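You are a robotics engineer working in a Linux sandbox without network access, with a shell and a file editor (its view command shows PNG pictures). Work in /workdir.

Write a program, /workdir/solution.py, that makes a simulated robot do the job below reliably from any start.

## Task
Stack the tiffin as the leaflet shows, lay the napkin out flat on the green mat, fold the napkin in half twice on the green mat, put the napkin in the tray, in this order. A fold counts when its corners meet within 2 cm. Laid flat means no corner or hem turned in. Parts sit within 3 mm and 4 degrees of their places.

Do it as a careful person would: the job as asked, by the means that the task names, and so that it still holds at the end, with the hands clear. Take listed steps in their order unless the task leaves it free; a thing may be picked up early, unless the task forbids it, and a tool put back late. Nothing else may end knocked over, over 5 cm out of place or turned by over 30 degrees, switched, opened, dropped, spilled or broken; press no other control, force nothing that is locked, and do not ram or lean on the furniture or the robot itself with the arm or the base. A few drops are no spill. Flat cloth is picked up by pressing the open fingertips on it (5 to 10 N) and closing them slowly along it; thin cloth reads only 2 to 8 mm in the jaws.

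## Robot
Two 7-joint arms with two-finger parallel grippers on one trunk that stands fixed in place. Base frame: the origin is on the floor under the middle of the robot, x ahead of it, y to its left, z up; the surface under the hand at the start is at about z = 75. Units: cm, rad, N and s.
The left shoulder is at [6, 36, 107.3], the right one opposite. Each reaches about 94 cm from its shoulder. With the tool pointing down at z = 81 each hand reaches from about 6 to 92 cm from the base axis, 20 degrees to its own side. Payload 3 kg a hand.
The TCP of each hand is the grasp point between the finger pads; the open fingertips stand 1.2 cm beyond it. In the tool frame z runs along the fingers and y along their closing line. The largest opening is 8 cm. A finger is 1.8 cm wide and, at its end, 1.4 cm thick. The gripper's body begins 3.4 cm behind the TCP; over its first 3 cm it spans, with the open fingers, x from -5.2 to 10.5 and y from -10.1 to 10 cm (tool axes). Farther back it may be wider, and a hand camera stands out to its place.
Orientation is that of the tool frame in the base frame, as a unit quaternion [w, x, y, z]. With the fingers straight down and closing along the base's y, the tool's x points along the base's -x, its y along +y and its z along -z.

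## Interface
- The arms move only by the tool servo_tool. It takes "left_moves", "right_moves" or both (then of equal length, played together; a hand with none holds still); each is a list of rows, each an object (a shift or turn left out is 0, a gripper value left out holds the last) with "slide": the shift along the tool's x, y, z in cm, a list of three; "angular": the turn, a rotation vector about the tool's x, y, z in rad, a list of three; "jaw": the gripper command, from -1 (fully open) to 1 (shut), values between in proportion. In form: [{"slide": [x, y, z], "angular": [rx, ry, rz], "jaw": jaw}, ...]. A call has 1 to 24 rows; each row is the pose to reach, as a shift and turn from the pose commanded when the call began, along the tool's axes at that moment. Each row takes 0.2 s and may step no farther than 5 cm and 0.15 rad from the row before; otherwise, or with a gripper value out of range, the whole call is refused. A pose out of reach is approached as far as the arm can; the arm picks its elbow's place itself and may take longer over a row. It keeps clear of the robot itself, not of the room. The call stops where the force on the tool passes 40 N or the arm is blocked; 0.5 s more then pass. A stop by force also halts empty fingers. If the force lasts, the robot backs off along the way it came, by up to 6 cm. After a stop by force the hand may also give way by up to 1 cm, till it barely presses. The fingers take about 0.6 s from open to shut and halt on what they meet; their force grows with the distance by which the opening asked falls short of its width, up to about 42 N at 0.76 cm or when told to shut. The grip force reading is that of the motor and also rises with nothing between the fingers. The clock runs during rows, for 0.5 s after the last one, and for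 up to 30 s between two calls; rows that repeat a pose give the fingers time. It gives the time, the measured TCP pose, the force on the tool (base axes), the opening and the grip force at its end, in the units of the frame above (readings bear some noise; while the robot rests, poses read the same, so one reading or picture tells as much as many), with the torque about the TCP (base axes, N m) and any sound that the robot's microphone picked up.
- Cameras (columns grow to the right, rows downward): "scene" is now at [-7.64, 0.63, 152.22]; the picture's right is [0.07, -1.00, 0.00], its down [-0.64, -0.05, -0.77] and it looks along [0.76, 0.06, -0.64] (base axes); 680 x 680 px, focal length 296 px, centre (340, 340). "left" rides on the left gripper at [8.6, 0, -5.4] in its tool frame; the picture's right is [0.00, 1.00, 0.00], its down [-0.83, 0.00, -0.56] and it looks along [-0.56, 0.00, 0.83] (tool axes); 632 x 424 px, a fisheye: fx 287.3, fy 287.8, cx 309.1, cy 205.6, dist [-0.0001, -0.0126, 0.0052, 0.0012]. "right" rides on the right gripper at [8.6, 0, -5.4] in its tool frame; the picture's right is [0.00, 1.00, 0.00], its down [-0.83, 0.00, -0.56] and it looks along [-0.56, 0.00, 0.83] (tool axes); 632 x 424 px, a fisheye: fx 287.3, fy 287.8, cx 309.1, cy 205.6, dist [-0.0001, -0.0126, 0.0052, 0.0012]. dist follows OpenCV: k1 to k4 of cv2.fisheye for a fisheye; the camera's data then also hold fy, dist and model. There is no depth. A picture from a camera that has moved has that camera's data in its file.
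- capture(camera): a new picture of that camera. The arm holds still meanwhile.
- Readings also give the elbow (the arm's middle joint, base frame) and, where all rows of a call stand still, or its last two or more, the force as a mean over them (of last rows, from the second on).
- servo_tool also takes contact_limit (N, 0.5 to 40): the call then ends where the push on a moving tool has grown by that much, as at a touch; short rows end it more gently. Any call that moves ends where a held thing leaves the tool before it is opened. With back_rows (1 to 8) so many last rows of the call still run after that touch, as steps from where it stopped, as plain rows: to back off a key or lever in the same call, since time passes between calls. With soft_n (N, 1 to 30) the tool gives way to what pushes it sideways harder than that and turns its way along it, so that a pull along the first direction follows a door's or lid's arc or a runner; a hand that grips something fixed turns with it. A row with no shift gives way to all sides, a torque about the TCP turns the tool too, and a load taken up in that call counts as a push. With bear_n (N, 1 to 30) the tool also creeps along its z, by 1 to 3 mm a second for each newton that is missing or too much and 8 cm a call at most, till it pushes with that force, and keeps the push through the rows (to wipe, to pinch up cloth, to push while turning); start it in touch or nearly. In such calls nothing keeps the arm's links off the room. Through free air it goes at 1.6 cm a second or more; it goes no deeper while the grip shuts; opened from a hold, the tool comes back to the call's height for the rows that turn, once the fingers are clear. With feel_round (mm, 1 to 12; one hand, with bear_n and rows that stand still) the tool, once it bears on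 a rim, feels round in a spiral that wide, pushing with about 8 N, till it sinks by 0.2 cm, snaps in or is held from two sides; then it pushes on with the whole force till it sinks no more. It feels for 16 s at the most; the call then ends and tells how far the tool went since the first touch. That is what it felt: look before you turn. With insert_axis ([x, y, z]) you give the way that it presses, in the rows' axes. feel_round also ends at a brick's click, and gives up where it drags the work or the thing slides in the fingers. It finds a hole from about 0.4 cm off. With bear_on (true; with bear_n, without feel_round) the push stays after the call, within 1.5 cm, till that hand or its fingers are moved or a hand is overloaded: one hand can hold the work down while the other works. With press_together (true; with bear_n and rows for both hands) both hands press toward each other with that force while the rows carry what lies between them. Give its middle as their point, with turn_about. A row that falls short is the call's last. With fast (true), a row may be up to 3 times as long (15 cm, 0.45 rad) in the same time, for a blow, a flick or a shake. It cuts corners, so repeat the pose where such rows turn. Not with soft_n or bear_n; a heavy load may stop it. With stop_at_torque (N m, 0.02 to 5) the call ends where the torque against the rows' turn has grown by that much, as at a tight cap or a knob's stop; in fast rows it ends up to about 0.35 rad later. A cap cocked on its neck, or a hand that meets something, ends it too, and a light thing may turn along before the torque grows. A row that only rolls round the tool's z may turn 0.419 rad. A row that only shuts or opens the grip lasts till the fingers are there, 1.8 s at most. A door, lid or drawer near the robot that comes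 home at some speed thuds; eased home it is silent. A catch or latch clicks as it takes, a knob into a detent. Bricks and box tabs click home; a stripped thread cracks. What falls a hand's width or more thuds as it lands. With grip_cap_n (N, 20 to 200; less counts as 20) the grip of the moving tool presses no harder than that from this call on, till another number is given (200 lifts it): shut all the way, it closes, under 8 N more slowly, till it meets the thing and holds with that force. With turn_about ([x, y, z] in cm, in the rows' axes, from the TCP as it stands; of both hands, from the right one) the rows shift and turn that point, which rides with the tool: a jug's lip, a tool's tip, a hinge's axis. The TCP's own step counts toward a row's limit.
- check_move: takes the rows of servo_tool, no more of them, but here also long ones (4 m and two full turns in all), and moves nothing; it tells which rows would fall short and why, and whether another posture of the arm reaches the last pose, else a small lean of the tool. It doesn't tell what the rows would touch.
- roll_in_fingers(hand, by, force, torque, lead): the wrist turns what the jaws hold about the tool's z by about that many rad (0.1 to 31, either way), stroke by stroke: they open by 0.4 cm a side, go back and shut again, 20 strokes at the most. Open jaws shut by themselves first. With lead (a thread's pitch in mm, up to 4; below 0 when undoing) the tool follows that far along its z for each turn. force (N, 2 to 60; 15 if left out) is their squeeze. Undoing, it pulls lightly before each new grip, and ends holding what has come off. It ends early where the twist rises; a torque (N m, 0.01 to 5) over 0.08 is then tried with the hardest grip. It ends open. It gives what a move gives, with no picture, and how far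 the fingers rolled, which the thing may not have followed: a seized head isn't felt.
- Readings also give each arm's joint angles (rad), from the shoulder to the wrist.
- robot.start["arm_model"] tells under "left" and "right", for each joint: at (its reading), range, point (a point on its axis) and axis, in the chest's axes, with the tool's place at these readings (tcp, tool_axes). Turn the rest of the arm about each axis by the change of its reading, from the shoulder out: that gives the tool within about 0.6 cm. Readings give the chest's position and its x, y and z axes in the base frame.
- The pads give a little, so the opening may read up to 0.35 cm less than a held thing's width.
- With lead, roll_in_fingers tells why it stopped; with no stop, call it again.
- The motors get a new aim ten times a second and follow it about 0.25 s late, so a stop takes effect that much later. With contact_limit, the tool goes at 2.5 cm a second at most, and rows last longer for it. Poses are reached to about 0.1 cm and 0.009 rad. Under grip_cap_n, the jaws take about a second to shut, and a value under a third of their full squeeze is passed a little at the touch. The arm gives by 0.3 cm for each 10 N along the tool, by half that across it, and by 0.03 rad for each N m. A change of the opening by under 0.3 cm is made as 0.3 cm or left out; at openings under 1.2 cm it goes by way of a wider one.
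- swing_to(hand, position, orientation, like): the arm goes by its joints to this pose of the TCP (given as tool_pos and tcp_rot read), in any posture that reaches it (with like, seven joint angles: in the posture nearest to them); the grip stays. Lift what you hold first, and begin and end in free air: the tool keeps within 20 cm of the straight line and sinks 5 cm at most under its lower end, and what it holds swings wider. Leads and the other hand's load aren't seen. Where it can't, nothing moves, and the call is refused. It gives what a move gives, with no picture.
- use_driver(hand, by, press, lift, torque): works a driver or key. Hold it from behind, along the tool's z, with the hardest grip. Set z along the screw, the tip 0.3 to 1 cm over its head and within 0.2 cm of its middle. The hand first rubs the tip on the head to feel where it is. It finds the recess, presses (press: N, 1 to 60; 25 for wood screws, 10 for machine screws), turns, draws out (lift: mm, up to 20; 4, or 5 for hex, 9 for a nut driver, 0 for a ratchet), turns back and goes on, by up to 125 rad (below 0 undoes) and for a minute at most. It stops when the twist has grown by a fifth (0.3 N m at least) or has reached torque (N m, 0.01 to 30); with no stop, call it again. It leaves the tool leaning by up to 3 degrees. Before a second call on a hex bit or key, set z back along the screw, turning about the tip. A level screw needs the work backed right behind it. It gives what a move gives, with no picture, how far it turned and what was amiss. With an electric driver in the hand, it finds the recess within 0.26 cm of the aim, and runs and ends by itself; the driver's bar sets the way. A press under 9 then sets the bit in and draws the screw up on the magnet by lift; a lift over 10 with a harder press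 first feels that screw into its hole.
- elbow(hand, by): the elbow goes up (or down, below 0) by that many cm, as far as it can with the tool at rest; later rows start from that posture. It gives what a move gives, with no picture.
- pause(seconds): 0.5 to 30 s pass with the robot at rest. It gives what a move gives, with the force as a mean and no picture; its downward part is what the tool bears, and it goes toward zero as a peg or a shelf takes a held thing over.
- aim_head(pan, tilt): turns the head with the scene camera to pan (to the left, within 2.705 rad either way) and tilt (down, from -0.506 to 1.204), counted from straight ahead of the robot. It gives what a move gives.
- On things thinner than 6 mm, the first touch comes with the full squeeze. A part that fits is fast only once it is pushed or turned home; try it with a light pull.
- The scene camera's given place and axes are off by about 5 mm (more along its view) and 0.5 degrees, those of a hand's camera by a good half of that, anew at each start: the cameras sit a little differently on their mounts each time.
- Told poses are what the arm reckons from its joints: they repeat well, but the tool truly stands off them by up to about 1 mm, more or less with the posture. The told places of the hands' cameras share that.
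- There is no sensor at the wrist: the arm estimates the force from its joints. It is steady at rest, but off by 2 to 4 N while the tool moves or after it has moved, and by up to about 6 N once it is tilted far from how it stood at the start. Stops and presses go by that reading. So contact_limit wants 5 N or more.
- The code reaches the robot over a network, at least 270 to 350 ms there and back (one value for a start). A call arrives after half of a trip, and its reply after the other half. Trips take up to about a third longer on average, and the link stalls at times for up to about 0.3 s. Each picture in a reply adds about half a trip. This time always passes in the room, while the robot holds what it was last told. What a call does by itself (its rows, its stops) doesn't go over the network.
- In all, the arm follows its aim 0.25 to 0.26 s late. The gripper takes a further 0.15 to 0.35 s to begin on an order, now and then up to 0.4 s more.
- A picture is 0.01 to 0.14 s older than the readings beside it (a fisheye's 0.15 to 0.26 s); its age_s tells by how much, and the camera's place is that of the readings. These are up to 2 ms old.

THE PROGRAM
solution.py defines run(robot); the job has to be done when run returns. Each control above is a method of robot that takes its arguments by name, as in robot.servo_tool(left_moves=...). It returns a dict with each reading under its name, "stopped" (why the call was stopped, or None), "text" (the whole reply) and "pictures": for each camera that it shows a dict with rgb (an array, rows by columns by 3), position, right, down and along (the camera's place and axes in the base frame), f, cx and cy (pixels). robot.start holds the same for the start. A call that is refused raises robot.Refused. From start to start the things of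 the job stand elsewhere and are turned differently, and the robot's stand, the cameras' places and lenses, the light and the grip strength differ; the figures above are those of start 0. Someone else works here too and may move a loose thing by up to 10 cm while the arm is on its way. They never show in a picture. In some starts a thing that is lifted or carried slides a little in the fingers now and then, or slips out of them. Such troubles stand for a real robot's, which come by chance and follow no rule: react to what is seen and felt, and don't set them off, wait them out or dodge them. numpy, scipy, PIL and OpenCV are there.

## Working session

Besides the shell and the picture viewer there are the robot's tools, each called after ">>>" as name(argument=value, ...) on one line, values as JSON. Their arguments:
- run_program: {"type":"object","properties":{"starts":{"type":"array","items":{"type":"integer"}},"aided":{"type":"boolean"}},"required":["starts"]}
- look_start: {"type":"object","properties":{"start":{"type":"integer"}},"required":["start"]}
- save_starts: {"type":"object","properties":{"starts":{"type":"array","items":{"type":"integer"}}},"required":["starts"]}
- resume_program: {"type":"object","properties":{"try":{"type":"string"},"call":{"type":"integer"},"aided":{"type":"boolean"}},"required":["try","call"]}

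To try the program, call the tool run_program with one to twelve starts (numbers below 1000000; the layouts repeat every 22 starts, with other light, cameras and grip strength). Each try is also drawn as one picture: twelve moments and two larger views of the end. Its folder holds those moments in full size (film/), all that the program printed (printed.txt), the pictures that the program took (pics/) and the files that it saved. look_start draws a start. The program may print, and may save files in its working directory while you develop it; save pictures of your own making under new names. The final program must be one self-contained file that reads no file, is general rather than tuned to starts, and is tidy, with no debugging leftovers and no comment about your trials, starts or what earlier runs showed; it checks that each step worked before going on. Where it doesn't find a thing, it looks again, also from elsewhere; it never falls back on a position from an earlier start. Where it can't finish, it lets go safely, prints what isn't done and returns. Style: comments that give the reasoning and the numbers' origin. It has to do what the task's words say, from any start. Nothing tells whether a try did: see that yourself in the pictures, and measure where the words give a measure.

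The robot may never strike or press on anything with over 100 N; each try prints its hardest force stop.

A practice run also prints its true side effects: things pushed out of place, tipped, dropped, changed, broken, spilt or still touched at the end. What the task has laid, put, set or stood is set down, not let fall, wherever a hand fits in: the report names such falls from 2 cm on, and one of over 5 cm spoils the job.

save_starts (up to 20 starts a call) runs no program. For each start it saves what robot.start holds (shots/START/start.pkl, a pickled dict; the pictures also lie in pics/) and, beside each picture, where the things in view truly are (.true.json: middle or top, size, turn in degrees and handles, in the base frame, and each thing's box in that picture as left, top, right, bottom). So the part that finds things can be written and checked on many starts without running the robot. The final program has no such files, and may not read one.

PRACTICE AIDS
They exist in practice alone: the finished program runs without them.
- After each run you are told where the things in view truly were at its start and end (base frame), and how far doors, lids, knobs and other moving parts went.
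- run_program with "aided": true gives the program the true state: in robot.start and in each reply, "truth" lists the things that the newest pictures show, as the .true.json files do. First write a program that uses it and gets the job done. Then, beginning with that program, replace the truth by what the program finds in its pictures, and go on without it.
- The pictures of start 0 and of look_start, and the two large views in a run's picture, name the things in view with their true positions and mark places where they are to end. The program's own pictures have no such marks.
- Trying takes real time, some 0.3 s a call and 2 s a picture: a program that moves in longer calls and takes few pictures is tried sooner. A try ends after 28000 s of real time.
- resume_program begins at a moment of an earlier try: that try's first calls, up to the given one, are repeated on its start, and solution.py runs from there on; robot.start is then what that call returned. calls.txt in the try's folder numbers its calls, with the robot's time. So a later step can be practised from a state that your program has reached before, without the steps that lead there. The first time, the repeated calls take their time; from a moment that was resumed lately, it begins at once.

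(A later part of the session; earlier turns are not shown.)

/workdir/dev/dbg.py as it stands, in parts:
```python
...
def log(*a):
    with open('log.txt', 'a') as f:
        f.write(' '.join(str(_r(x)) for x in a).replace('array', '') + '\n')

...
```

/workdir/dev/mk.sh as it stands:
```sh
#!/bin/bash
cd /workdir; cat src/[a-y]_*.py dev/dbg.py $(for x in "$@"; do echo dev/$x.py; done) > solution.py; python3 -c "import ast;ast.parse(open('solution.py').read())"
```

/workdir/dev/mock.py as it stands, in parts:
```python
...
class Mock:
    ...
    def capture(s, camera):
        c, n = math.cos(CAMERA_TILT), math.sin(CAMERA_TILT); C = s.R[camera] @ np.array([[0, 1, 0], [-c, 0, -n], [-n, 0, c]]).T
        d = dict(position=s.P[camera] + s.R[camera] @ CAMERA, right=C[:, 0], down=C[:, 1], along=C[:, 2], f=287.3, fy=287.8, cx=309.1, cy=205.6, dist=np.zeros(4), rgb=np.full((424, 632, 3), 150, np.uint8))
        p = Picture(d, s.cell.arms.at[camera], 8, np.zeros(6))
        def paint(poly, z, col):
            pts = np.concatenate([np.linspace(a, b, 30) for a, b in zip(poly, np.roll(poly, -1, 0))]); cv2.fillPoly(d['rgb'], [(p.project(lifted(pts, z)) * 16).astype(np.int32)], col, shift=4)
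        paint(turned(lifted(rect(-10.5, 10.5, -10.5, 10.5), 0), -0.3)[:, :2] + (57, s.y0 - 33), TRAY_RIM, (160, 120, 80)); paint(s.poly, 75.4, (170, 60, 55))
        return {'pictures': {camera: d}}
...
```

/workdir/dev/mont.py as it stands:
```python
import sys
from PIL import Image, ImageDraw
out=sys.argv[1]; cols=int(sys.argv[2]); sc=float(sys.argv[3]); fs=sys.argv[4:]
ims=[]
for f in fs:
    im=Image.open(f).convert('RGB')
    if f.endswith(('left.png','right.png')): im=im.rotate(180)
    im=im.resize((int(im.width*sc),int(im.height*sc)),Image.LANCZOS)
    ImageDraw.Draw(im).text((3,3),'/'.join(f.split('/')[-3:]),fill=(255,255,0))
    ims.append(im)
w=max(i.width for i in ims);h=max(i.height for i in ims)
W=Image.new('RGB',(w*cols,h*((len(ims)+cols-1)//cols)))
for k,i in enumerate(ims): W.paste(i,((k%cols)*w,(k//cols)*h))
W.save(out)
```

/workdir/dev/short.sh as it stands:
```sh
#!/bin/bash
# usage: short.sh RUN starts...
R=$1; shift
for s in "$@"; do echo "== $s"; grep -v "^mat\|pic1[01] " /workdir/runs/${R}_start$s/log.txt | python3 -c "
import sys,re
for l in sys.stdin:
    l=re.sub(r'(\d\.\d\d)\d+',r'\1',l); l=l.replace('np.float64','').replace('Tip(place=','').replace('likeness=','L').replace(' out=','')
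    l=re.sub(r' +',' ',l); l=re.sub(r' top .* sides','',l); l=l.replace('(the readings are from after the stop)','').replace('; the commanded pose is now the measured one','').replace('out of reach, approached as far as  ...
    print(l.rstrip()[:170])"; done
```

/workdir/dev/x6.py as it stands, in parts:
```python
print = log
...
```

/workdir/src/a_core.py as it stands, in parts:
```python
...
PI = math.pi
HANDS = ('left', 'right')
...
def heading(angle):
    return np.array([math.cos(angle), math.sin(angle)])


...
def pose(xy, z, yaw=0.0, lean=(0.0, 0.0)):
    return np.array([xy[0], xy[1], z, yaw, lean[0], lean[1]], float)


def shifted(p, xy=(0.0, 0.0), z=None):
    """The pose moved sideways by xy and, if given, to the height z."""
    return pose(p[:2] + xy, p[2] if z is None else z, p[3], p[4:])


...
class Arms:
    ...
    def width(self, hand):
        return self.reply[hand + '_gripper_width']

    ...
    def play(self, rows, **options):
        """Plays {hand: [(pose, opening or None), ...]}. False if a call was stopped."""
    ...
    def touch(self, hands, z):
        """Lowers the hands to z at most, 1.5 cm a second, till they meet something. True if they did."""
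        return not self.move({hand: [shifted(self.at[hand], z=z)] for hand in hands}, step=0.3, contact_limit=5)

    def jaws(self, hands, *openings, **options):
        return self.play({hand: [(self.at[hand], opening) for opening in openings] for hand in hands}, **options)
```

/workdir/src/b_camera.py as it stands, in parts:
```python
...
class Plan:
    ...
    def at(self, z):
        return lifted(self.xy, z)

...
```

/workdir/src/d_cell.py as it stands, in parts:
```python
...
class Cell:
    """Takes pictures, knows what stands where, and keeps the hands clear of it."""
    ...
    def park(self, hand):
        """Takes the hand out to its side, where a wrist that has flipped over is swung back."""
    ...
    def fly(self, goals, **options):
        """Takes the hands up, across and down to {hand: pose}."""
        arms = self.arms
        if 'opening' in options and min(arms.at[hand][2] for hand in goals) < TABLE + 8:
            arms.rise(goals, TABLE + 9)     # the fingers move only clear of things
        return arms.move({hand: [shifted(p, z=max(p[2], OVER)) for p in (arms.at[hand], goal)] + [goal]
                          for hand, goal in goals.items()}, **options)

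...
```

View /workdir/v/a.png

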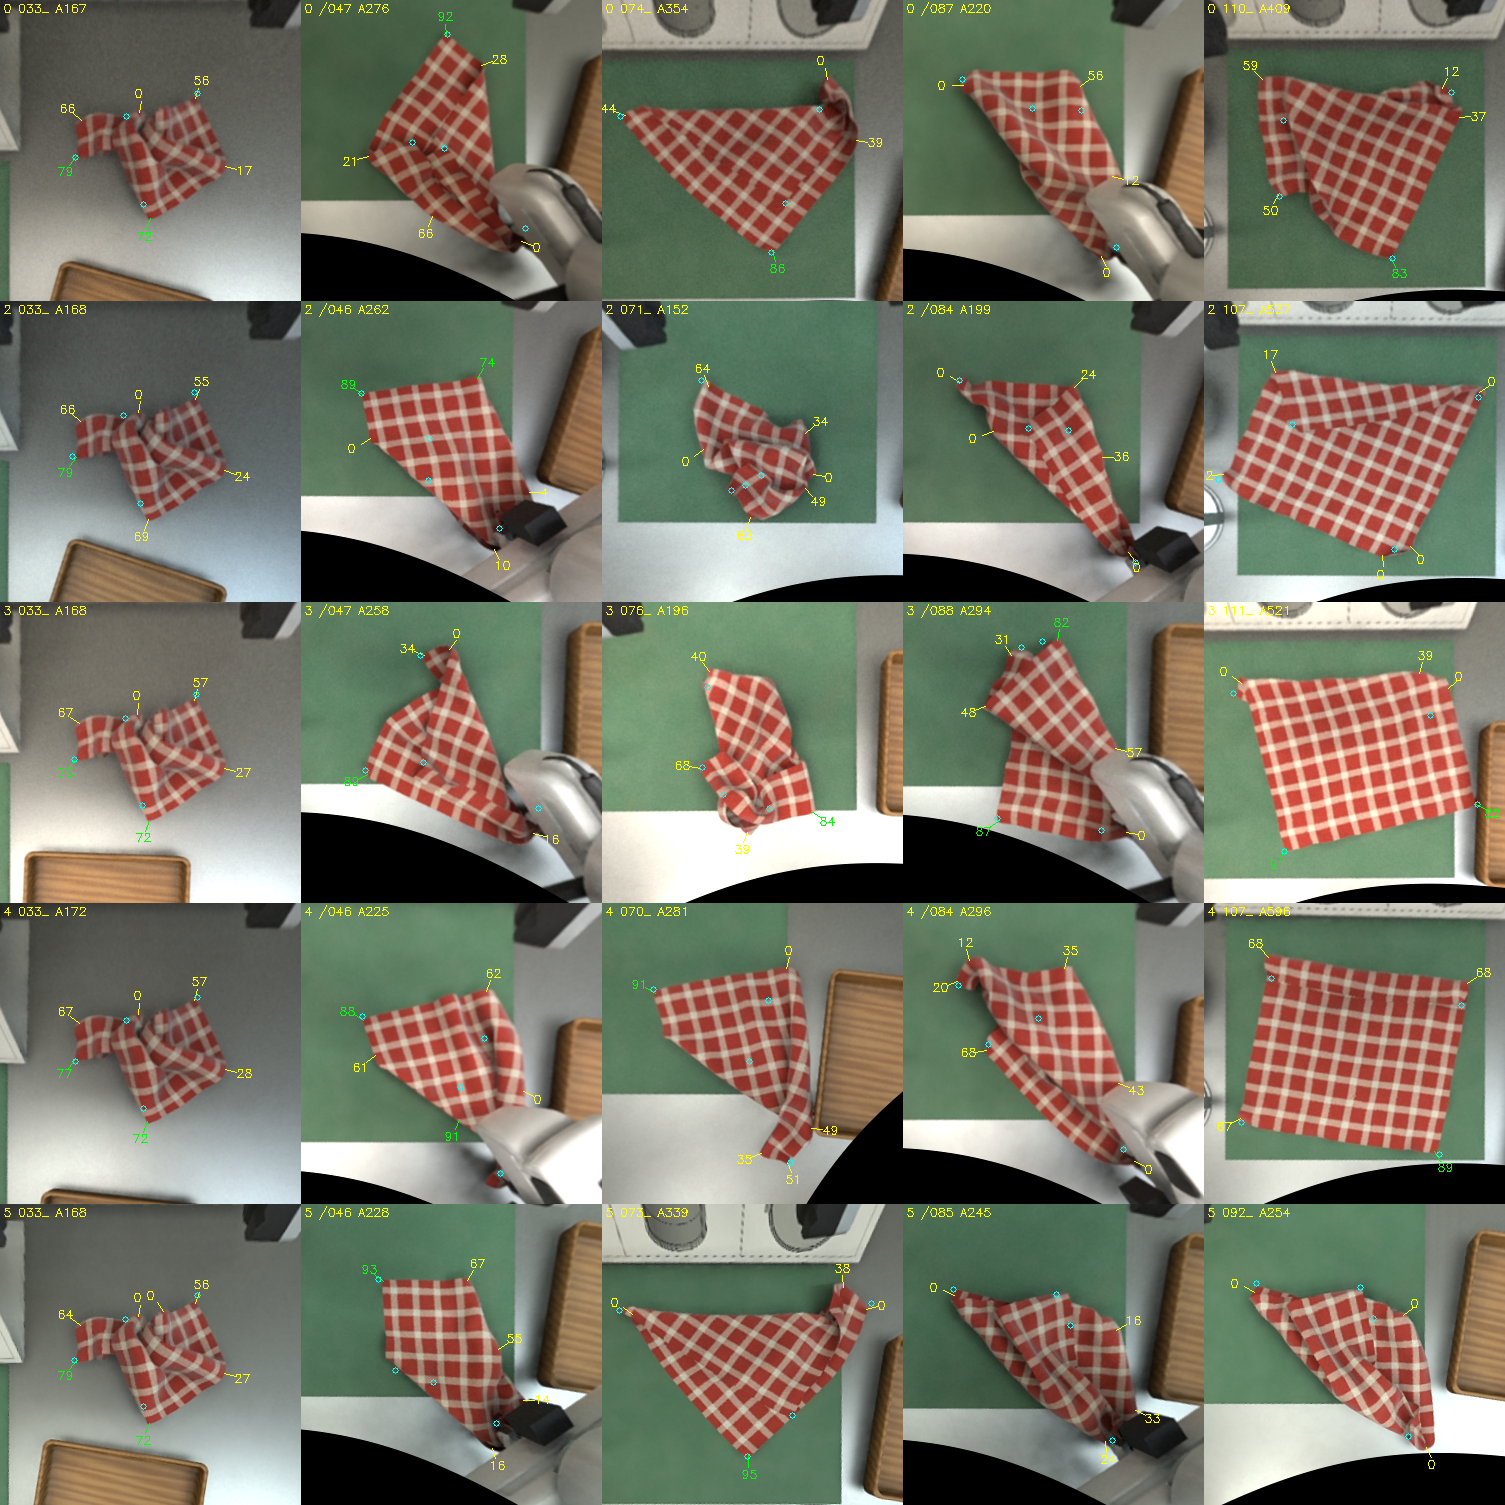

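```bash
cd /workdir; for s in 3 4 6 8 9; do dev/short.sh 049 $s | grep -v "^tip \|^tips\|variant" | cut -c1-150; done; cat runs/049_start7/printed.txt | head -20
```

```text
== 3
> open_up
 . gather True (8.0 0.23)
 pic12 l t88 46.8,-14.7,3.8 52.9,0.6,1.7 67.2,1.1,0.4 51.8,8.4,0.1 open 0.35 [16.6 14.4 17. 23.9] max 26.0
second ([51.74 8.03] [-0.4 0.92] 0.9) [52.14 5.85 76.55 1.31 -0. 0. ]
 !! 108.0 ['stopped in row 12 (left hand): the force on the tool passed its limit at 45 N ']
 !! 110.8 ['stopped in row 10 (left hand): the force on the tool passed its limit at 43 N ']
 !! 112.7 ['stopped in row 6 (left hand): the force on the tool passed its limit at 40 N ']
 . gather True (0.23 0.22)
tight 39.04 (-1.3 -2.6 0.0) (-0.4 -0.5 0.4)
 pic13 r t157 56.1,5.8,2.4 52.6,3.1,0.1 66.8,5.2,0.1 50.7,-3.1,0.1 open 0.3 [ 5. 14.4 18.1 10.7] max 18.1
> open_up
 . gather True (0.0 0.23)
 pic14 l t189 45.7,2.1,0.5 68.5,-1.1,0.2 69.3,-4.0,0.1 44.2,-11.8,-0.1 open 0.45 [23. 3. 26.3 14. ] max 26.6
second ([69.67 -5.72] [ 0.99 -0.14] 0.81) [67.49 -5.5 76.55 0.32 0. 0. ]
 . gather True (0.21 0.23)
tight 26.65 (-3.1 -1.3 -0.6) (1.2 0.5 -0.9)
 . lay True (0.21 0.23)
 pic15 r t250 60.3,-17.7,0.4 54.1,8.0,0.1 75.2,14.8,0.1 72.2,-11.4,0.1 open 0.75 [26.4 22.2 26.4 13.5] max 35.8
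== 4
> open_up
 . gather True (8.0 0.22)
 pic12 l t86 45.8,-13.1,3.2 57.3,-7.8,0.1 66.7,5.3,0.1 63.8,-10.9,0.0 open 0.39 [13. 16.1 16.5 18.4] max 28.0
second ([66.58 4.94] [0.5 0.86] 0.9) [65.31 3.36 76.55 0.73 0. 0. ]
 !! 99.5 ['stopped in row 7 (left hand): the force on the tool passed its limit at 40 N ']
 !! 102.2 ['stopped in row 2 (left hand): the force on the tool passed its limit at 40 N ']
 !! 104.4 ['stopped in row 8 (left hand): the force on the tool passed its limit at 40 N ']
 . gather False (0.0 0.22)
 !! 109.2 ['stopped in row 1 (left hand): the force on the tool passed its limit at 40 N ']
 pic13 r t139 41.2,-15.2,1.1 54.6,-9.7,0.1 64.2,3.0,0.1 62.8,-12.3,0.0 open 0.43 [14.5 15.9 15.4 21.8] max 29.3
 pic14 r t142 41.2,-15.2,1.1 54.6,-9.7,0.1 64.2,3.0,0.1 62.8,-12.3,0.0 open 0.43 [14.5 15.9 15.4 21.8] max 29.3
> open_up
 . gather True (2.2 0.18)
 pic15 l t178 67.9,8.8,2.1 63.5,-1.9,0.6 46.0,-13.3,2.4 60.0,4.8,1.1 open 0.44 [11.7 21. 22.9 8.9] max 31.1
second ([59.4 4.78] [-0.17 0.99] 0.68) [59.08 2.55 76.55 0.95 0. 0. ]
 . gather True (0.32 0.18)
tight 22.93 (-1.6 -1.8 -1.0) (0.6 1.2 -1.3)
 . lay True (0.3 0.18)
 pic16 r t237 55.5,18.0,0.1 51.3,-8.4,0.1 71.1,-11.4,0.2 74.8,14.0,1.3 open 0.83 [26.7 20. 25.7 19.7] max 33.3
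== 6
> open_up
 . gather True (8.01 0.33)
 pic12 l t90 39.5,-5.8,3.3 46.9,9.7,0.8 63.2,9.3,0.1 49.2,15.8,-0.1 open 0.33 [17.4 16.3 15.4 23.9] max 28.3
second ([48.89 15.48] [-0.23 0.97] 0.92) [48.78 13.25 76.55 1.06 0. 0. ]
 !! 108.1 ['stopped in row 8 (left hand): the force on the tool passed its limit at 40 N ']
 !! 110.4 ['stopped in row 8 (left hand): the force on the tool passed its limit at 40 N ']
 . gather False (0.04 0.22)
 pic13 l t138 37.2,-6.4,4.0 42.0,8.2,0.3 58.3,7.5,0.1 42.3,14.0,-0.1 open 0.33 [15.8 16.3 17.3 21.4] max 25.6
 pic14 l t141 37.2,-6.4,4.0 42.0,8.2,0.3 58.3,7.5,0.1 42.3,14.0,-0.1 open 0.33 [15.8 16.3 17.3 21.4] max 25.6
> open_up
 . gather True (0.24 4.53)
 pic15 l t173 62.9,7.7,0.1 75.0,6.4,0.1 72.6,20.8,0.1 50.5,29.0,0.1 open 0.6 [12.2 14.6 23.6 24.6] max 33.3
 pic16 l t176 62.9,7.7,0.1 75.0,6.4,0.1 72.6,20.8,0.1 50.5,29.0,0.1 open 0.6 [12.2 14.6 23.6 24.6] max 33.3
 . gather True (8.01 0.22)
 pic17 l t216 56.6,8.7,0.6 38.6,-3.5,0.8 55.7,5.2,0.1 64.7,15.3,0.7 open 0.53 [21.7 19.2 13.5 10.4] max 32.2
second ([51.39 17.98] [-0.55 0.83] 0.78) [52.05 15.26 76.55 1.04 0. 0. ]
 !! 235.0 ['stopped in row 8 (left hand): the force on the tool passed its limit at 40 N ']
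 !! 236.9 ['stopped in row 6 (left hand): the force on the tool passed its limit at 40 N ']
 . gather False (0.0 0.22)
 pic18 l t261 52.0,6.2,0.7 37.2,-5.2,-0.1 55.4,5.7,0.1 60.7,14.2,0.7 open 0.51 [18.7 21.2 10. 11.8] max 30.5
== 8
> open_up
 . gather True (7.99 0.23)
 pic12 l t84 46.6,-13.1,3.1 49.1,-6.9,0.0 62.6,5.5,0.1 56.1,-9.7,0.0 open 0.33 [ 7.4 18.3 16.5 10.6] max 24.7
second ([62.34 5.3 ] [0.43 0.9 ] 0.0) [62.08 2.88 76.55 0.86 0. 0. ]
 !! 97.8 ['stopped in row 2 (left hand): the force on the tool passed its limit at 40 N ']
 !! 99.8 ['stopped in row 7 (left hand): the force on the tool passed its limit at 40 N ']
 !! 102.0 ['stopped in row 7 (left hand): the force on the tool passed its limit at 40 N ']
 . gather True (1.09 0.23)
tight 29.46 (-1.9 0.3 -1.3) (0.5 1.0 -1.9)
 pic13 r t145 55.9,4.4,3.8 56.1,4.2,4.6 57.8,5.6,0.7 59.5,-2.1,0.5 open 0.22 [0.8 4.5 7.9 8.1] max 8.2
> open_up
 . gather True (4.49 0.66)
 pic14 l t174 45.8,-13.5,1.8 48.7,-14.0,4.6 56.1,3.9,0.1 62.6,-3.4,0.0 open 0.35 [ 4.1 19.9 9.8 19.7] max 20.3
 pic15 r t192 46.6,-14.9,2.9 49.2,-13.7,3.9 56.1,3.9,0.1 62.6,-3.5,0.1 open 0.37 [ 3. 19.3 9.8 19.8] max 21.2
 pic16 r t194 46.6,-14.9,2.9 49.2,-13.7,3.9 56.1,3.9,0.1 62.6,-3.5,0.1 open 0.37 [ 3. 19.3 9.8 19.8] max 21.2
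> open_up
 . gather True (7.99 0.2)
 pic17 l t224 62.7,-3.6,0.1 64.7,5.9,0.1 61.6,-8.5,1.8 47.8,-11.6,0.4 open 0.37 [ 9.7 14.8 14.2 16.9] max 24.3
second ([64.52 5.74] [0.64 0.77] 0.89) [62.35 5.06 76.55 0.8 0. 0. ]
 . gather True (0.2 0.2)
tight 28.42 (-0.9 -0.2 1.9) (-0.3 0.6 -1.3)
 . lay True (0.2 0.2)
 pic18 r t281 56.2,-1.6,1.5 75.8,15.4,1.2 70.3,2.6,0.1 72.4,-12.1,0.0 open 0.58 [25.9 14. 14.8 19.4] max 27.7
== 9
> open_up
 . gather True (8.0 0.35)
 pic12 l t90 39.1,-4.3,2.0 44.3,11.3,1.4 60.4,14.0,0.1 49.8,9.1,1.0 open 0.28 [16.5 16.4 11.7 17.2] max 28.1
second ([60.29 13.76] [0.9 0.45] 0.57) [58.59 12.69 76.55 0.66 0. 0. ]
 !! 106.4 ['stopped in row 2 (left hand): the force on the tool passed its limit at 40 N ']
 !! 109.0 ['stopped in row 9 (left hand): the force on the tool passed its limit at 40 N ']
 !! 110.6 ['stopped in row 4 (left hand): the force on the tool passed its limit at 40 N ']
 . gather False (0.0 0.23)
 pic13 l t132 33.2,-7.6,-0.1 40.3,10.6,0.0 57.0,12.2,0.1 46.2,7.9,0.7 open 0.32 [19.5 16.8 11.6 20.2] max 31.0
 pic14 l t136 33.2,-7.6,-0.1 40.3,10.6,0.0 57.0,12.2,0.1 46.2,7.9,0.7 open 0.32 [19.5 16.8 11.6 20.2] max 31.0
> open_up
 . gather True (0.78 4.52)
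 pic15 l t175 49.9,32.5,1.8 65.9,16.7,0.1 74.9,7.3,0.1 63.6,14.9,1.7 open 0.33 [22.6 13. 13.7 22.3] max 35.5
 . gather True (8.0 0.52)
 pic16 l t211 49.0,15.8,0.4 39.3,-2.4,-0.1 56.1,-1.6,0.5 38.3,-3.0,1.2 open 0.32 [20.6 16.8 17.9 21.6] max 21.6
second ([49.04 15.63] [0.68 0.73] 0.64) [46.52 14.74 76.55 1.06 0. 0. ]
 !! 230.7 ['stopped in row 12 (left hand): the force on the tool passed its limit at 40 N ']
 !! 232.3 ['stopped in row 4 (left hand): the force on the tool passed its limit at 40 N ']
 . gather False (0.0 0.32)
 pic17 l t260 23.4,12.3,0.2 36.4,-2.5,-0.1 51.8,2.6,0.1 36.7,-4.1,1.0 open 0.29 [19.7 16.2 16.5 21.1] max 30.0
 pic18 l t263 23.4,12.3,0.2 36.4,-2.5,-0.1 51.8,2.6,0.1 36.7,-4.1,1.0 open 0.29 [19.7 16.2 16.5 21.1] max 30.0
```

```bash
cd /workdir; python3 -c "
from PIL import Image
im=Image.open('runs/049_start7/film/05_95s.png'); print(im.size)
im.crop((150,150,520,480)).resize((1110,990),Image.LANCZOS).save('v/b.png')"
```

```text
(640, 400)
```

View /workdir/v/b.png

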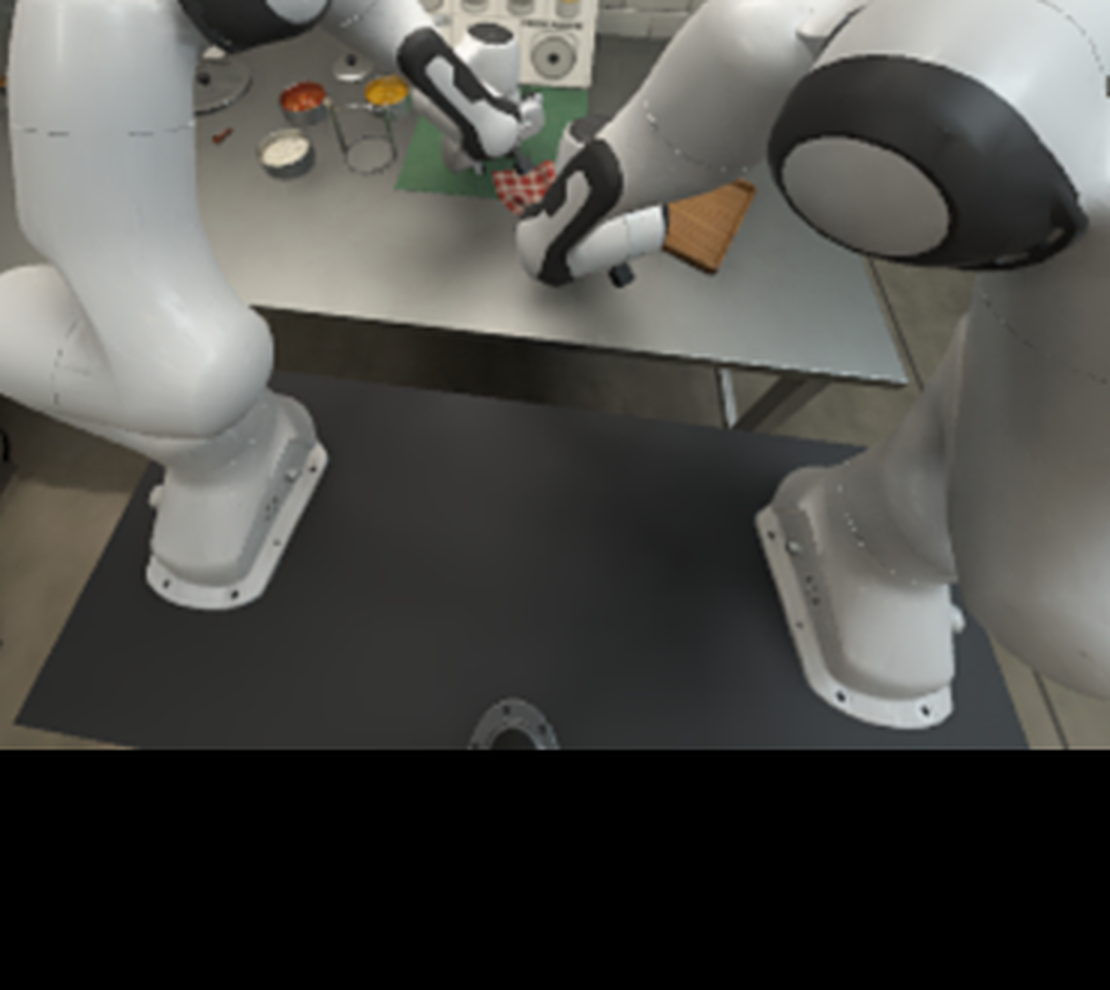

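```bash
cd /workdir; cat > dev/y1.py <<'E'
VARIANT = 1
def main(robot):
    cell = Cell(robot); a = cell.arms
    def st(tag):
        r = a.reply
        log(tag, (r['stopped'] or '')[:60])
        for h in HANDS: log('   ', h, a.at[h], 'F', r[h + '_wrist_force'], 'T', r[h + '_wrist_torque'], 'q', r[h + '_joint angles'], 'elbow', r[h + '_elbow'])
    st('start')
    a.touch(['left'], 75.85); st('touch')
    a.jaws(['left'], None, None, None, bear_n=8); st('bear')
    out = heading(2.29); w0 = a.width('left'); p = a.at['left']
    for k in range(4):
        widths = np.arange(w0 - 0.3, 1.3, -0.3)[k * 3:k * 3 + 3]
        a.play({'left': [(shifted(a.at['left'], -out * (a.width('left') - w) / 2), w) for w in widths]}, bear_n=8); st('close %d' % k)
    robot.capture(camera='scene'); robot.capture(camera='left'); robot.capture(camera='right')
E
dev/mk.sh y1
```

```text
(no output)
```

>>> resume_program(try="049_start7", call=37, aided=true)

```text
start 7: the program ran to its end; ended at 105 s after 9 calls; force stops 3, the hardest at 40 N; side effects: tf napkin is still touched; picture: runs/050_start7/film.png
truly, at the start (base frame, cm): rice tin middle [54.2, 51.7, 77.3], turned -97.0 degrees; dal tin middle [72.5, 37.0, 77.3], turned -90.0 degrees; stew tin middle [68.6, 53.9, 77.3], turned -72.0 degrees; tiffin lid middle [84.0, 49.1, 76.7], turned -97.0 degrees; napkin middle [84.3, -23.9, 76.7], its own corners [[83.0, -14.0, 75.3], [88.5, -20.8, 75.1], [91.6, -30.3, 75.1], [76.8, -23.1, 75.1]], 26% lying open; green mat top [66.5, 12.5, 75.2], turned 90.0 degrees; tray top [52.4, -21.6, 75.5], turned -118.0 degrees; tiffin carrier middle [58.7, 37.0, 82.0], turned -90.0 degrees; tray middle [52.4, -21.6, 76.4], turned -118.0 degrees; spice scoop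 middle [59.0, 68.0, 75.5], turned -20.0 degrees
truly, at the end (base frame, cm): rice tin middle [54.2, 51.7, 77.3], turned -97.0 degrees; dal tin middle [72.5, 37.0, 77.3], turned -90.0 degrees; stew tin middle [68.6, 53.9, 77.3], turned -72.0 degrees; tiffin lid middle [84.0, 49.1, 76.7], turned -97.0 degrees; napkin middle [46.8, -1.7, 76.1], its own corners [[39.6, -2.5, 77.8], [46.6, 0.7, 75.1], [57.6, 11.2, 75.2], [50.4, -4.2, 75.2]], 35% lying open; tray top [52.4, -21.6, 75.5], turned -118.0 degrees; tray middle [52.4, -21.6, 76.4], turned -118.0 degrees; tiffin carrier middle [58.7, 37.0, 82.0], turned -90.0 degrees; tiffin leaflet middle [92.8, 15.9, 88.3], turned -89.0 degrees
```

```bash
cd /workdir; cat runs/050_start7/log.txt | cut -c1-260; ls runs/050_start7/pics | tail -4
```

```text
start 
    left [57.41 12.17 77.75  0.72  0.   -0.  ] F (0.8 0.8 1.9) T (-0.2 -0.03 -0.01) q (0.1 0.6 0.3 2.12 -0.38 0.48 1.42) elbow (29.89 31.11 129.02)
    right [38.52 -3.57 77.9   0.73  0.    0.  ] F (-0.3 -1.1 -1.0) T (0.14 -0.19 -0.02) q (1.18 0.41 -0.32 2.49 0.44 0.29 -0.26) elbow (15.9 -18.81 133.18)
   !! 97.0 ['stopped in row 7 (left hand): the force on the tool passed its limit at 40 N (the readings are from after the stop); the commanded pose is now the measured one']
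touch stopped in row 7 (left hand): the force on the tool passed i
    left [57.37 12.23 76.37  0.72  0.    0.  ] F (1.3 0.0 0.4) T (-0.09 -0.05 0.02) q (0.12 0.63 0.29 2.11 -0.39 0.45 1.43) elbow (30.51 30.81 128.19)
    right [38.53 -3.57 77.9   0.73  0.    0.  ] F (-0.5 -1.2 -0.5) T (0.15 -0.19 -0.05) q (1.18 0.41 -0.32 2.49 0.44 0.29 -0.26) elbow (15.9 -18.81 133.18)
bear 
    left [57.4  12.21 76.36  0.72  0.    0.  ] F (-1.3 1.1 7.8) T (-0.04 0.04 0.02) q (0.12 0.63 0.29 2.11 -0.39 0.46 1.43) elbow (30.62 30.8 128.2)
    right [38.52 -3.57 77.91  0.73  0.    0.  ] F (-0.5 -1.2 -0.8) T (0.16 -0.19 -0.04) q (1.18 0.41 -0.32 2.49 0.44 0.29 -0.26) elbow (15.9 -18.81 133.18)
close 0 
    left [57.68 11.89 76.36  0.72  0.    0.  ] F (0.0 -0.3 4.4) T (-0.24 -0.18 0.0) q (0.12 0.64 0.29 2.09 -0.39 0.46 1.43) elbow (30.68 30.7 128.01)
    right [38.52 -3.56 77.91  0.73  0.    0.  ] F (-0.3 -0.9 -0.3) T (0.12 -0.15 -0.06) q (1.18 0.41 -0.32 2.49 0.44 0.29 -0.26) elbow (15.9 -18.81 133.18)
   !! 101.2 ['stopped in row 3 (left hand): the force on the tool passed its limit at 40 N (the readings are from after the stop); the commanded pose is now the measured one']
close 1 stopped in row 3 (left hand): the force on the tool passed i
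    left [57.78 11.84 76.35  0.72  0.    0.  ] F (0.1 0.6 1.7) T (-0.25 -0.19 -0.02) q (0.12 0.64 0.29 2.09 -0.39 0.46 1.42) elbow (30.68 30.7 128.01)
    right [38.53 -3.57 77.9   0.73  0.    0.  ] F (-0.5 -0.7 -0.2) T (0.09 -0.15 -0.04) q (1.18 0.41 -0.32 2.49 0.44 0.29 -0.26) elbow (15.9 -18.81 133.18)
   !! 102.4 ['stopped in row 3 (left hand): the force on the tool passed its limit at 40 N (the readings are from after the stop); the commanded pose is now the measured one']
close 2 stopped in row 3 (left hand): the force on the tool passed i
    left [57.88 11.73 76.49  0.72 -0.    0.  ] F (0.9 1.0 2.8) T (-0.2 -0.12 -0.03) q (0.12 0.64 0.29 2.09 -0.38 0.47 1.42) elbow (30.68 30.61 128.0)
    right [38.54 -3.57 77.9   0.73  0.    0.  ] F (-0.8 -0.4 -0.7) T (0.06 -0.18 -0.05) q (1.18 0.41 -0.32 2.49 0.44 0.29 -0.26) elbow (15.9 -18.81 133.18)
close 3 
    left [58.54 11.   76.45  0.72 -0.01  0.  ] F (-2.2 2.4 9.2) T (-0.22 0.23 -0.04) q (0.13 0.66 0.29 2.05 -0.38 0.5 1.42) elbow (31.01 30.3 127.48)
    right [38.52 -3.57 77.91  0.73  0.    0.  ] F (-1.0 -0.3 -0.7) T (0.04 -0.19 -0.05) q (1.18 0.41 -0.31 2.49 0.44 0.29 -0.26) elbow (15.9 -18.81 133.18)
060_left.json
060_left.png
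061_right.json
061_right.png
```

```bash
cd /workdir; rm -f v/a.png; python3 dev/mont.py v/a.png 2 0.9 runs/050_start7/pics/060_left.png runs/050_start7/pics/061_right.png
cat > dev/y1.py <<'E'
VARIANT = 1
def main(robot):
    cell = Cell(robot); a = cell.arms
    a.obstacles = {}
    cell.park('right')
    def st(tag):
        r = a.reply
        log(tag, (r['stopped'] or '')[:70], a.at['left'], 'F', r['left_wrist_force'], r['left_gripper_width'])
    for xy, yaw in (((57.4, 12.2), 0.72), ((65, 3), 0.73), ((60, 5), 1.57), ((42, 5), 0.72)):
        log('--', xy, yaw)
        cell.fly({'left': pose(xy, 77.75, yaw)}, opening=5.4)
        a.touch(['left'], 75.85); st('touch')
        a.jaws(['left'], None, None, None, bear_n=8); st('bear')
        out = heading(yaw + PI / 2); w0 = a.width('left')
        for k in range(2):
            widths = np.arange(w0 - 0.3, 1.3, -0.3)[k * 6:k * 6 + 6]
            a.play({'left': [(shifted(a.at['left'], -out * (a.width('left') - w) / 2), w) for w in widths]}, bear_n=8); st('close %d' % k)
E
dev/mk.sh y1
```

```text
(no output)
```

View /workdir/v/a.png

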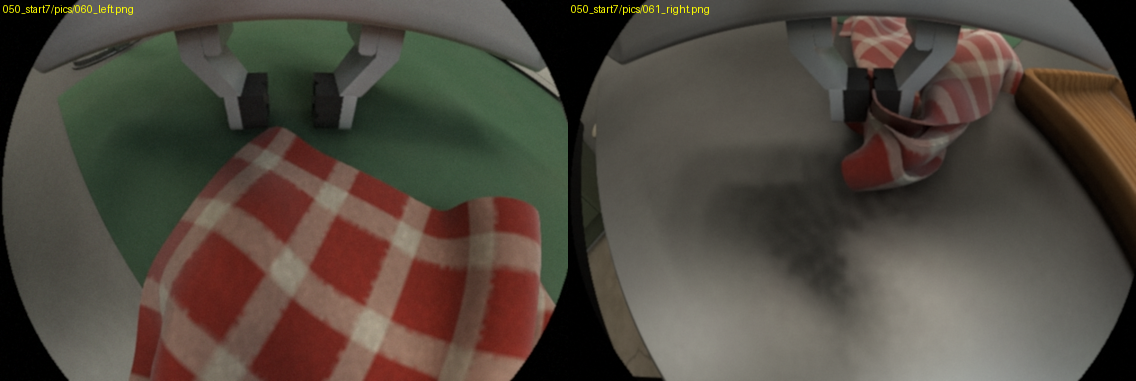

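>>> run_program(starts=[7], aided=true)

```text
start 7: the program ran to its end; ended at 53 s after 24 calls; force stops 7, the hardest at 40 N; side effects: none; picture: runs/051_start7/film.png
truly, at the start (base frame, cm): rice tin middle [54.2, 51.7, 77.3], turned -97.0 degrees; dal tin middle [72.5, 37.0, 77.3], turned -90.0 degrees; stew tin middle [68.6, 53.9, 77.3], turned -72.0 degrees; tiffin lid middle [84.0, 49.1, 76.7], turned -97.0 degrees; napkin middle [84.3, -23.9, 76.7], its own corners [[83.0, -14.0, 75.3], [88.5, -20.8, 75.1], [91.6, -30.3, 75.1], [76.8, -23.1, 75.1]], 26% lying open; green mat top [66.5, 12.5, 75.2], turned 90.0 degrees; tray top [52.4, -21.6, 75.5], turned -118.0 degrees; tiffin carrier middle [58.7, 37.0, 82.0], turned -90.0 degrees; tray middle [52.4, -21.6, 76.4], turned -118.0 degrees; spice scoop middle [59.0, 68.0, 75.5], turned -20.0 degrees
truly, at the end (base frame, cm): rice tin middle [54.2, 51.7, 77.3], turned -97.0 degrees; dal tin middle [72.5, 37.0, 77.3], turned -90.0 degrees; stew tin middle [68.6, 53.9, 77.3], turned -72.0 degrees; tiffin lid middle [84.0, 49.1, 76.7], turned -97.0 degrees; napkin middle [84.3, -23.9, 76.7], its own corners [[83.0, -14.0, 75.3], [88.5, -20.8, 75.1], [91.6, -30.3, 75.1], [76.8, -23.1, 75.1]], 26% lying open; green mat top [66.5, 12.5, 75.2], turned 90.0 degrees; tray top [52.4, -21.6, 75.5], turned -118.0 degrees; tray middle [52.4, -21.6, 76.4], turned -118.0 degrees; tiffin carrier middle [58.7, 37.0, 82.0], turned -90.0 degrees
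```

```bash
cd /workdir; cat runs/051_start7/log.txt | grep -v '!!' | cut -c1-200
```

```text
-- (57.4 12.2) 0.72
touch stopped in row 7 (left hand): the force on the tool changed by as much [57.43 12.19 76.34  0.72 -0.    0.  ] F (-0.1 0.1 1.7) 5.4
bear  [57.51 12.11 76.37  0.72  0.    0.  ] F (-0.2 -1.0 6.9) 5.4
close 0 stopped in row 2 (left hand): the force on the tool passed its limit a [57.53 12.12 76.37  0.72  0.    0.  ] F (-0.4 0.4 1.8) 4.78
close 1  [58.41 11.08 76.36  0.72  0.    0.  ] F (-5.5 3.4 9.7) 1.68
-- (65 3) 0.73
touch stopped in row 7 (left hand): the force on the tool changed by as much [65.05  2.94 76.37  0.73  0.   -0.  ] F (0.1 -0.6 1.1) 5.36
bear  [65.08  2.93 76.36  0.73  0.    0.  ] F (-2.5 0.8 8.3) 5.4
close 0 stopped in row 6 (left hand): the force on the tool passed its limit a [65.45  2.5  76.35  0.73 -0.    0.  ] F (-0.7 0.2 2.8) 3.56
close 1 stopped in row 3 (left hand): the force on the tool passed its limit a [65.62  2.41 76.35  0.73  0.    0.  ] F (0.0 0.8 1.7) 2.68
-- (60 5) 1.57
touch stopped in row 7 (left hand): the force on the tool passed its limit a [60.02  4.94 76.37  1.57  0.   -0.  ] F (1.6 -0.7 1.5) 5.4
bear  [60.04  4.93 76.37  1.57  0.   -0.  ] F (-1.3 1.1 9.2) 5.4
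close 0 stopped in row 3 (left hand): the force on the tool passed its limit a [60.2   4.9  76.38  1.57  0.    0.  ] F (0.4 1.0 2.3) 4.5
close 1 stopped in row 6 (left hand): the force on the tool passed its limit a [61.44  4.86 76.38  1.57  0.    0.  ] F (-0.9 0.0 0.0) 1.76
-- (42 5) 0.72
touch stopped in row 7 (left hand): the force on the tool changed by as much [42.04  4.91 76.18  0.72  0.    0.  ] F (2.5 0.7 -0.3) 5.36
bear  [42.05  4.9  76.17  0.72  0.    0.  ] F (0.8 0.8 9.3) 5.36
close 0 stopped in row 2 (left hand): the force on the tool passed its limit a [42.15  4.87 76.19  0.72 -0.    0.  ] F (0.5 -0.1 3.0) 6.36
close 1  [43.56  3.23 76.17  0.72  0.    0.  ] F (-4.3 4.8 10.9) 1.7
```

```bash
cd /workdir; cat src/b_camera.py | sed -n 1,110p; grep -n "def note_obstacles" -A22 src/e_tiffin.py; cat src/c_find.py | sed -n 1,69p
```

```text
# ---------------------------------------------------------------- cameras

CAMERA = np.array([8.6, 0.0, -5.4])     # a hand's camera in its tool frame
CAMERA_TILT = math.atan2(0.56, 0.83)    # it looks this far across the fingers


def stretch(hand, p):
    """Distance from shoulder to wrist, which is 71.9 for a straight arm.

    By the arm model the wrist lies 21 cm behind the TCP and 8.8 cm off the tool's axis.
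    """
    fingers = tool_axes(p)[:, 2]
    d = p[:3] - 21.0 * fingers - SHOULDER[hand]
    along = d @ fingers
    return math.hypot(along, math.sqrt(max(d @ d - along ** 2, 0.0)) - 8.8)


def azimuth(hand, xy):
    return bearing(np.asarray(xy)[:2] - SHOULDER[hand][:2])


def view_pose(hand, target, height, turn=0.0, back=0.0):
    """A pose with the camera `height` over the table and `back` short of the target, or as near as it gets.

    The fingers hide what lies over 15 degrees ahead of the camera's axis, so it aims 10 degrees beyond.
    """
    yaw = azimuth(hand, target) + turn
    for back in np.arange(back, 45.0):
        p = pose((0, 0), 0, yaw, heading(yaw) * (math.atan2(back, height) + 0.17 - CAMERA_TILT))
        p[:3] = np.r_[target[:2] - back * heading(yaw), TABLE + height] - tool_axes(p) @ CAMERA
        if stretch(hand, p) < 69.5:
            break
    return p


class Plan:
    """A grid over a part of the table: rows run along x, columns along y."""

    def __init__(self, centre, half, cell):
        self.cell = cell
        self.origin = np.asarray(centre, float)[:2] - half
        x, y = (np.arange(0, 2 * h + cell, cell) for h in np.broadcast_to(half, 2))
        self.xy = self.origin + np.stack(np.meshgrid(x, y, indexing='ij'), -1)

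    def at(self, z):
        return lifted(self.xy, z)

    def outline(self, mask):
        """The border of the largest patch in a mask, anticlockwise, and its area."""
        borders = cv2.findContours(mask.astype(np.uint8), cv2.RETR_EXTERNAL, cv2.CHAIN_APPROX_NONE)[0]
        if not borders:
            return np.zeros((0, 2)), 0.0
        border = max(borders, key=cv2.contourArea)
        return self.origin + border[:, 0, ::-1] * self.cell, cv2.contourArea(border) * self.cell ** 2

    def read(self, layer, xy):
        return lookup(layer.astype(np.float32), ((np.asarray(xy) - self.origin) / self.cell)[..., ::-1])


def lifted(xy, z):
    xy = np.asarray(xy, float)
    return np.concatenate([xy, np.broadcast_to(z, xy.shape[:-1])[..., None]], -1)


def lookup(image, uv):
    """The image between its pixels; 0 outside it."""
    flat = np.asarray(uv, np.float32).reshape(-1, 2)
    # OpenCV takes maps of under 32768 rows only.
    rows = np.vstack([flat, np.zeros((-len(flat) % 256, 2), np.float32)]).reshape(-1, 256, 2)
    values = cv2.remap(image, rows, None, cv2.INTER_LINEAR).reshape(-1, *image.shape[2:])
    return values[:len(flat)].reshape(np.shape(uv)[:-1] + image.shape[2:])


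def box_points(x, y, z, count=(3, 3, 3)):
    return np.array(list(itertools.product(*(np.linspace(*span, n) for span, n in zip((x, y, z), count)))))


def finger_boxes(opening):
    """Points of the two fingertips and of the knuckles behind them, in the tool frame."""
    y = opening / 2
    return [box_points(*box) * [1, side, 1] for side in (1, -1)
            for box in (((-1, 1), (y, y + 1.6), (-1.2, 1.3)), ((-1.3, 1.3), (y, y + 3.6), (-3.4, -0.9)))]


class Picture:
    """A picture from a hand's camera; `mount` is that camera's shift and turn from its told place."""

    def __init__(self, data, hand_pose, opening, mount):
        self.data, self.hand_pose = data, hand_pose
        self.rgb = np.asarray(data['rgb'], np.float32)
        self.tensors = {}
        self.set_mount(mount)
        # Usable: inside the lens's circle, and neither behind the fingers nor behind the gripper's body.
        self.free = cv2.circle(np.zeros(self.rgb.shape[:2], np.float32), (int(data['cx']), int(data['cy'])),
                               int(1.03 * data['f']), 1, -1)
        body = [box_points((-3, 3), (y, y + 2), (-7, -3.4)) for y in range(-10, 10, 2)]
        for part in finger_boxes(opening) + body:
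            self.hide(hand_pose[:3] + part @ tool_axes(hand_pose).T)

    def hide(self, points):
        """Marks what lies behind the body with these corners as unseen, with a margin of 6 pixels."""
        hull = cv2.convexHull(self.project(points).astype(np.int32))
        cv2.fillConvexPoly(self.free, hull, 0)
        cv2.polylines(self.free, [hull], True, 0, 12)

    def set_mount(self, mount):
        told = np.array([self.data[k] for k in ('right', 'down', 'along')], float).T
        self.position = self.data['position'] + told @ mount[:3]
104:    def note_obstacles(self):
105-        posts = box_points((-0.8, 0.8), (-5.6, 5.6), (1, 14), (2, 2, 10))
106-        bail = box_points((1, 6.4), (-5.6, 5.6), (7, 11.5), (4, 7, 2))
107-        tins = [circle(4.8, FLOOR + NEST * k + 0.7)[0] for k in range(self.count + 1)]
108-        obstacles = self.cell.obstacles
109-        obstacles['tiffin'] = turned(np.concatenate([posts, bail] + tins), self.bail) + lifted(self.axis, TABLE)
110-        for name in PARTS:
111-            obstacles.pop(name, None)
112-        for name, xy in self.places.items():
113-            obstacles[name] = np.r_[circle(4.8, kind_of(name).height)[0], [[0, 0, 3.5]]] + lifted(xy, TABLE)
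114-
115-    def plan(self, name):
116-        """The hand's pose for taking the part and its yaw for setting it in, or None.
117-
118-        A tin goes in held on the side away from the bail, where the gripper's body passes between the posts.
119-        The lid can lie so far off that the fingers have to lean.
120-        """
121-        kind, hand, xy = kind_of(name), self.hand, self.places[name]
122-        easy = azimuth(hand, self.axis) - 0.7 * SIDE[hand]      # the middle of the wrist's range
123-        leans = (0.0,) if kind is TIN else (0.0, 0.2, 0.4, 0.6, -0.2, -0.4, -0.6)
124-        best, best_merit = None, -math.inf
125-        for yaw, side, lean in itertools.product(np.arange(-4.5, 4.5, 0.13), (1, -1), leans):
126-            take = pose(xy + across(heading(yaw)) * side * kind.radius, TABLE + kind.grip, yaw, heading(yaw) * lean)


# ---------------------------------------------------------------- finding things by their edges

def circle(radius, z, count=32):
    """A wire is an array of [points, points a little farther along it]."""
    angles = np.linspace(0, 2 * PI, count, endpoint=False) + np.array([[0.0], [0.02]])
    return lifted(radius * np.stack([np.cos(angles), np.sin(angles)], -1), z)


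def line(start, end, count=8):
    points = np.linspace(start, end, count)
    return np.array([points, points + 0.1 * unit(points[-1] - points[0])])


def joined(*wires):
    return np.concatenate(wires, axis=1)


def turned(points, angle):
    return points @ Rotation.from_rotvec([0.0, 0.0, angle]).as_matrix().T


def wire_fit(pictures, wire, places, blur):
    """Mean edge fit of the wire at each of the places; what no picture shows counts as no edge."""
    points, ahead = (np.asarray(places)[..., None, :] + part for part in wire)
    fits, seen = np.array([picture.edge_fit(points, ahead, blur) for picture in pictures]).swapaxes(0, 1)
    return (fits * seen).sum((0, -1)) / np.maximum(seen.sum((0, -1)), 0.7 * wire.shape[1] * math.sqrt(len(pictures)))


def best_places(pictures, wire, centre, half, count=1, z=TABLE):
    """The places within `half` of the centre where the wire fits best, as [(fit, xy), ...]."""
    xy = Plan(centre, half, 0.3).xy
    fit = np.array([wire_fit(pictures, wire, lifted(row, z), 2.0) for row in xy])
    peaks = np.argwhere(fit == ndimage.maximum_filter(fit, 11))
    found = []
    for peak in peaks[np.argsort(-fit[tuple(peaks.T)])[:count]]:
        near = Plan(xy[tuple(peak)], 0.35, 0.05).xy.reshape(-1, 2)
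        close = wire_fit(pictures, wire, lifted(near, z), 0.8)
        found.append((close.max(), near[close.argmax()]))
    return sorted(found, key=lambda place: -place[0])


def fit_turning(pictures, wire, xy):
    """(fit, xy, turn) of a wire that stands on the table near xy, turned any way."""
    turns = np.arange(-PI, PI, 0.03)
    fits = [wire_fit(pictures, turned(wire, turn), lifted(xy, TABLE), 2.0) for turn in turns]
    values = np.r_[xy, turns[np.argmax(fits)]]
    best = optimize.minimize(lambda v: -wire_fit(pictures, turned(wire, v[2]), lifted(v[:2], TABLE), 0.8), values,
                             method='Nelder-Mead', options={'initial_simplex': values + np.eye(4, 3) * [0.2, 0.2, 0.03]})
    return -best.fun, best.x[:2], best.x[2]


def fit_in_hand(picture, wire):
    """(fit, slide, swing) of a held wire, given from the TCP: it can only move in the plane of the pads."""
    x, y, z = tool_axes(picture.hand_pose).T
    slides = box_points((-0.9, 0.9), (0, 0), (-0.8, 1.6), count=(19, 1, 25)) @ np.array([x, y, z])
    swings = np.linspace(-0.4, 0.4, 33)
    fits = np.array([wire_fit([picture], wire @ Rotation.from_rotvec(y * swing).as_matrix().T,
                              picture.hand_pose[:3] + slides, 1.5) for swing in swings])
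    swing, slide = np.unravel_index(fits.argmax(), fits.shape)
    return fits.max(), slides[slide], swings[swing]


def colour_at(pictures, xy, radius, z):
    """The usual colour on a level circle, over all the pictures that show it."""
    points = circle(radius, z)[0] + lifted(xy, 0.0)
    colours = np.concatenate([picture.colours(points)[picture.sees(points)] for picture in pictures])
    return np.median(colours, 0) + 1 if len(colours) else np.ones(3)
```

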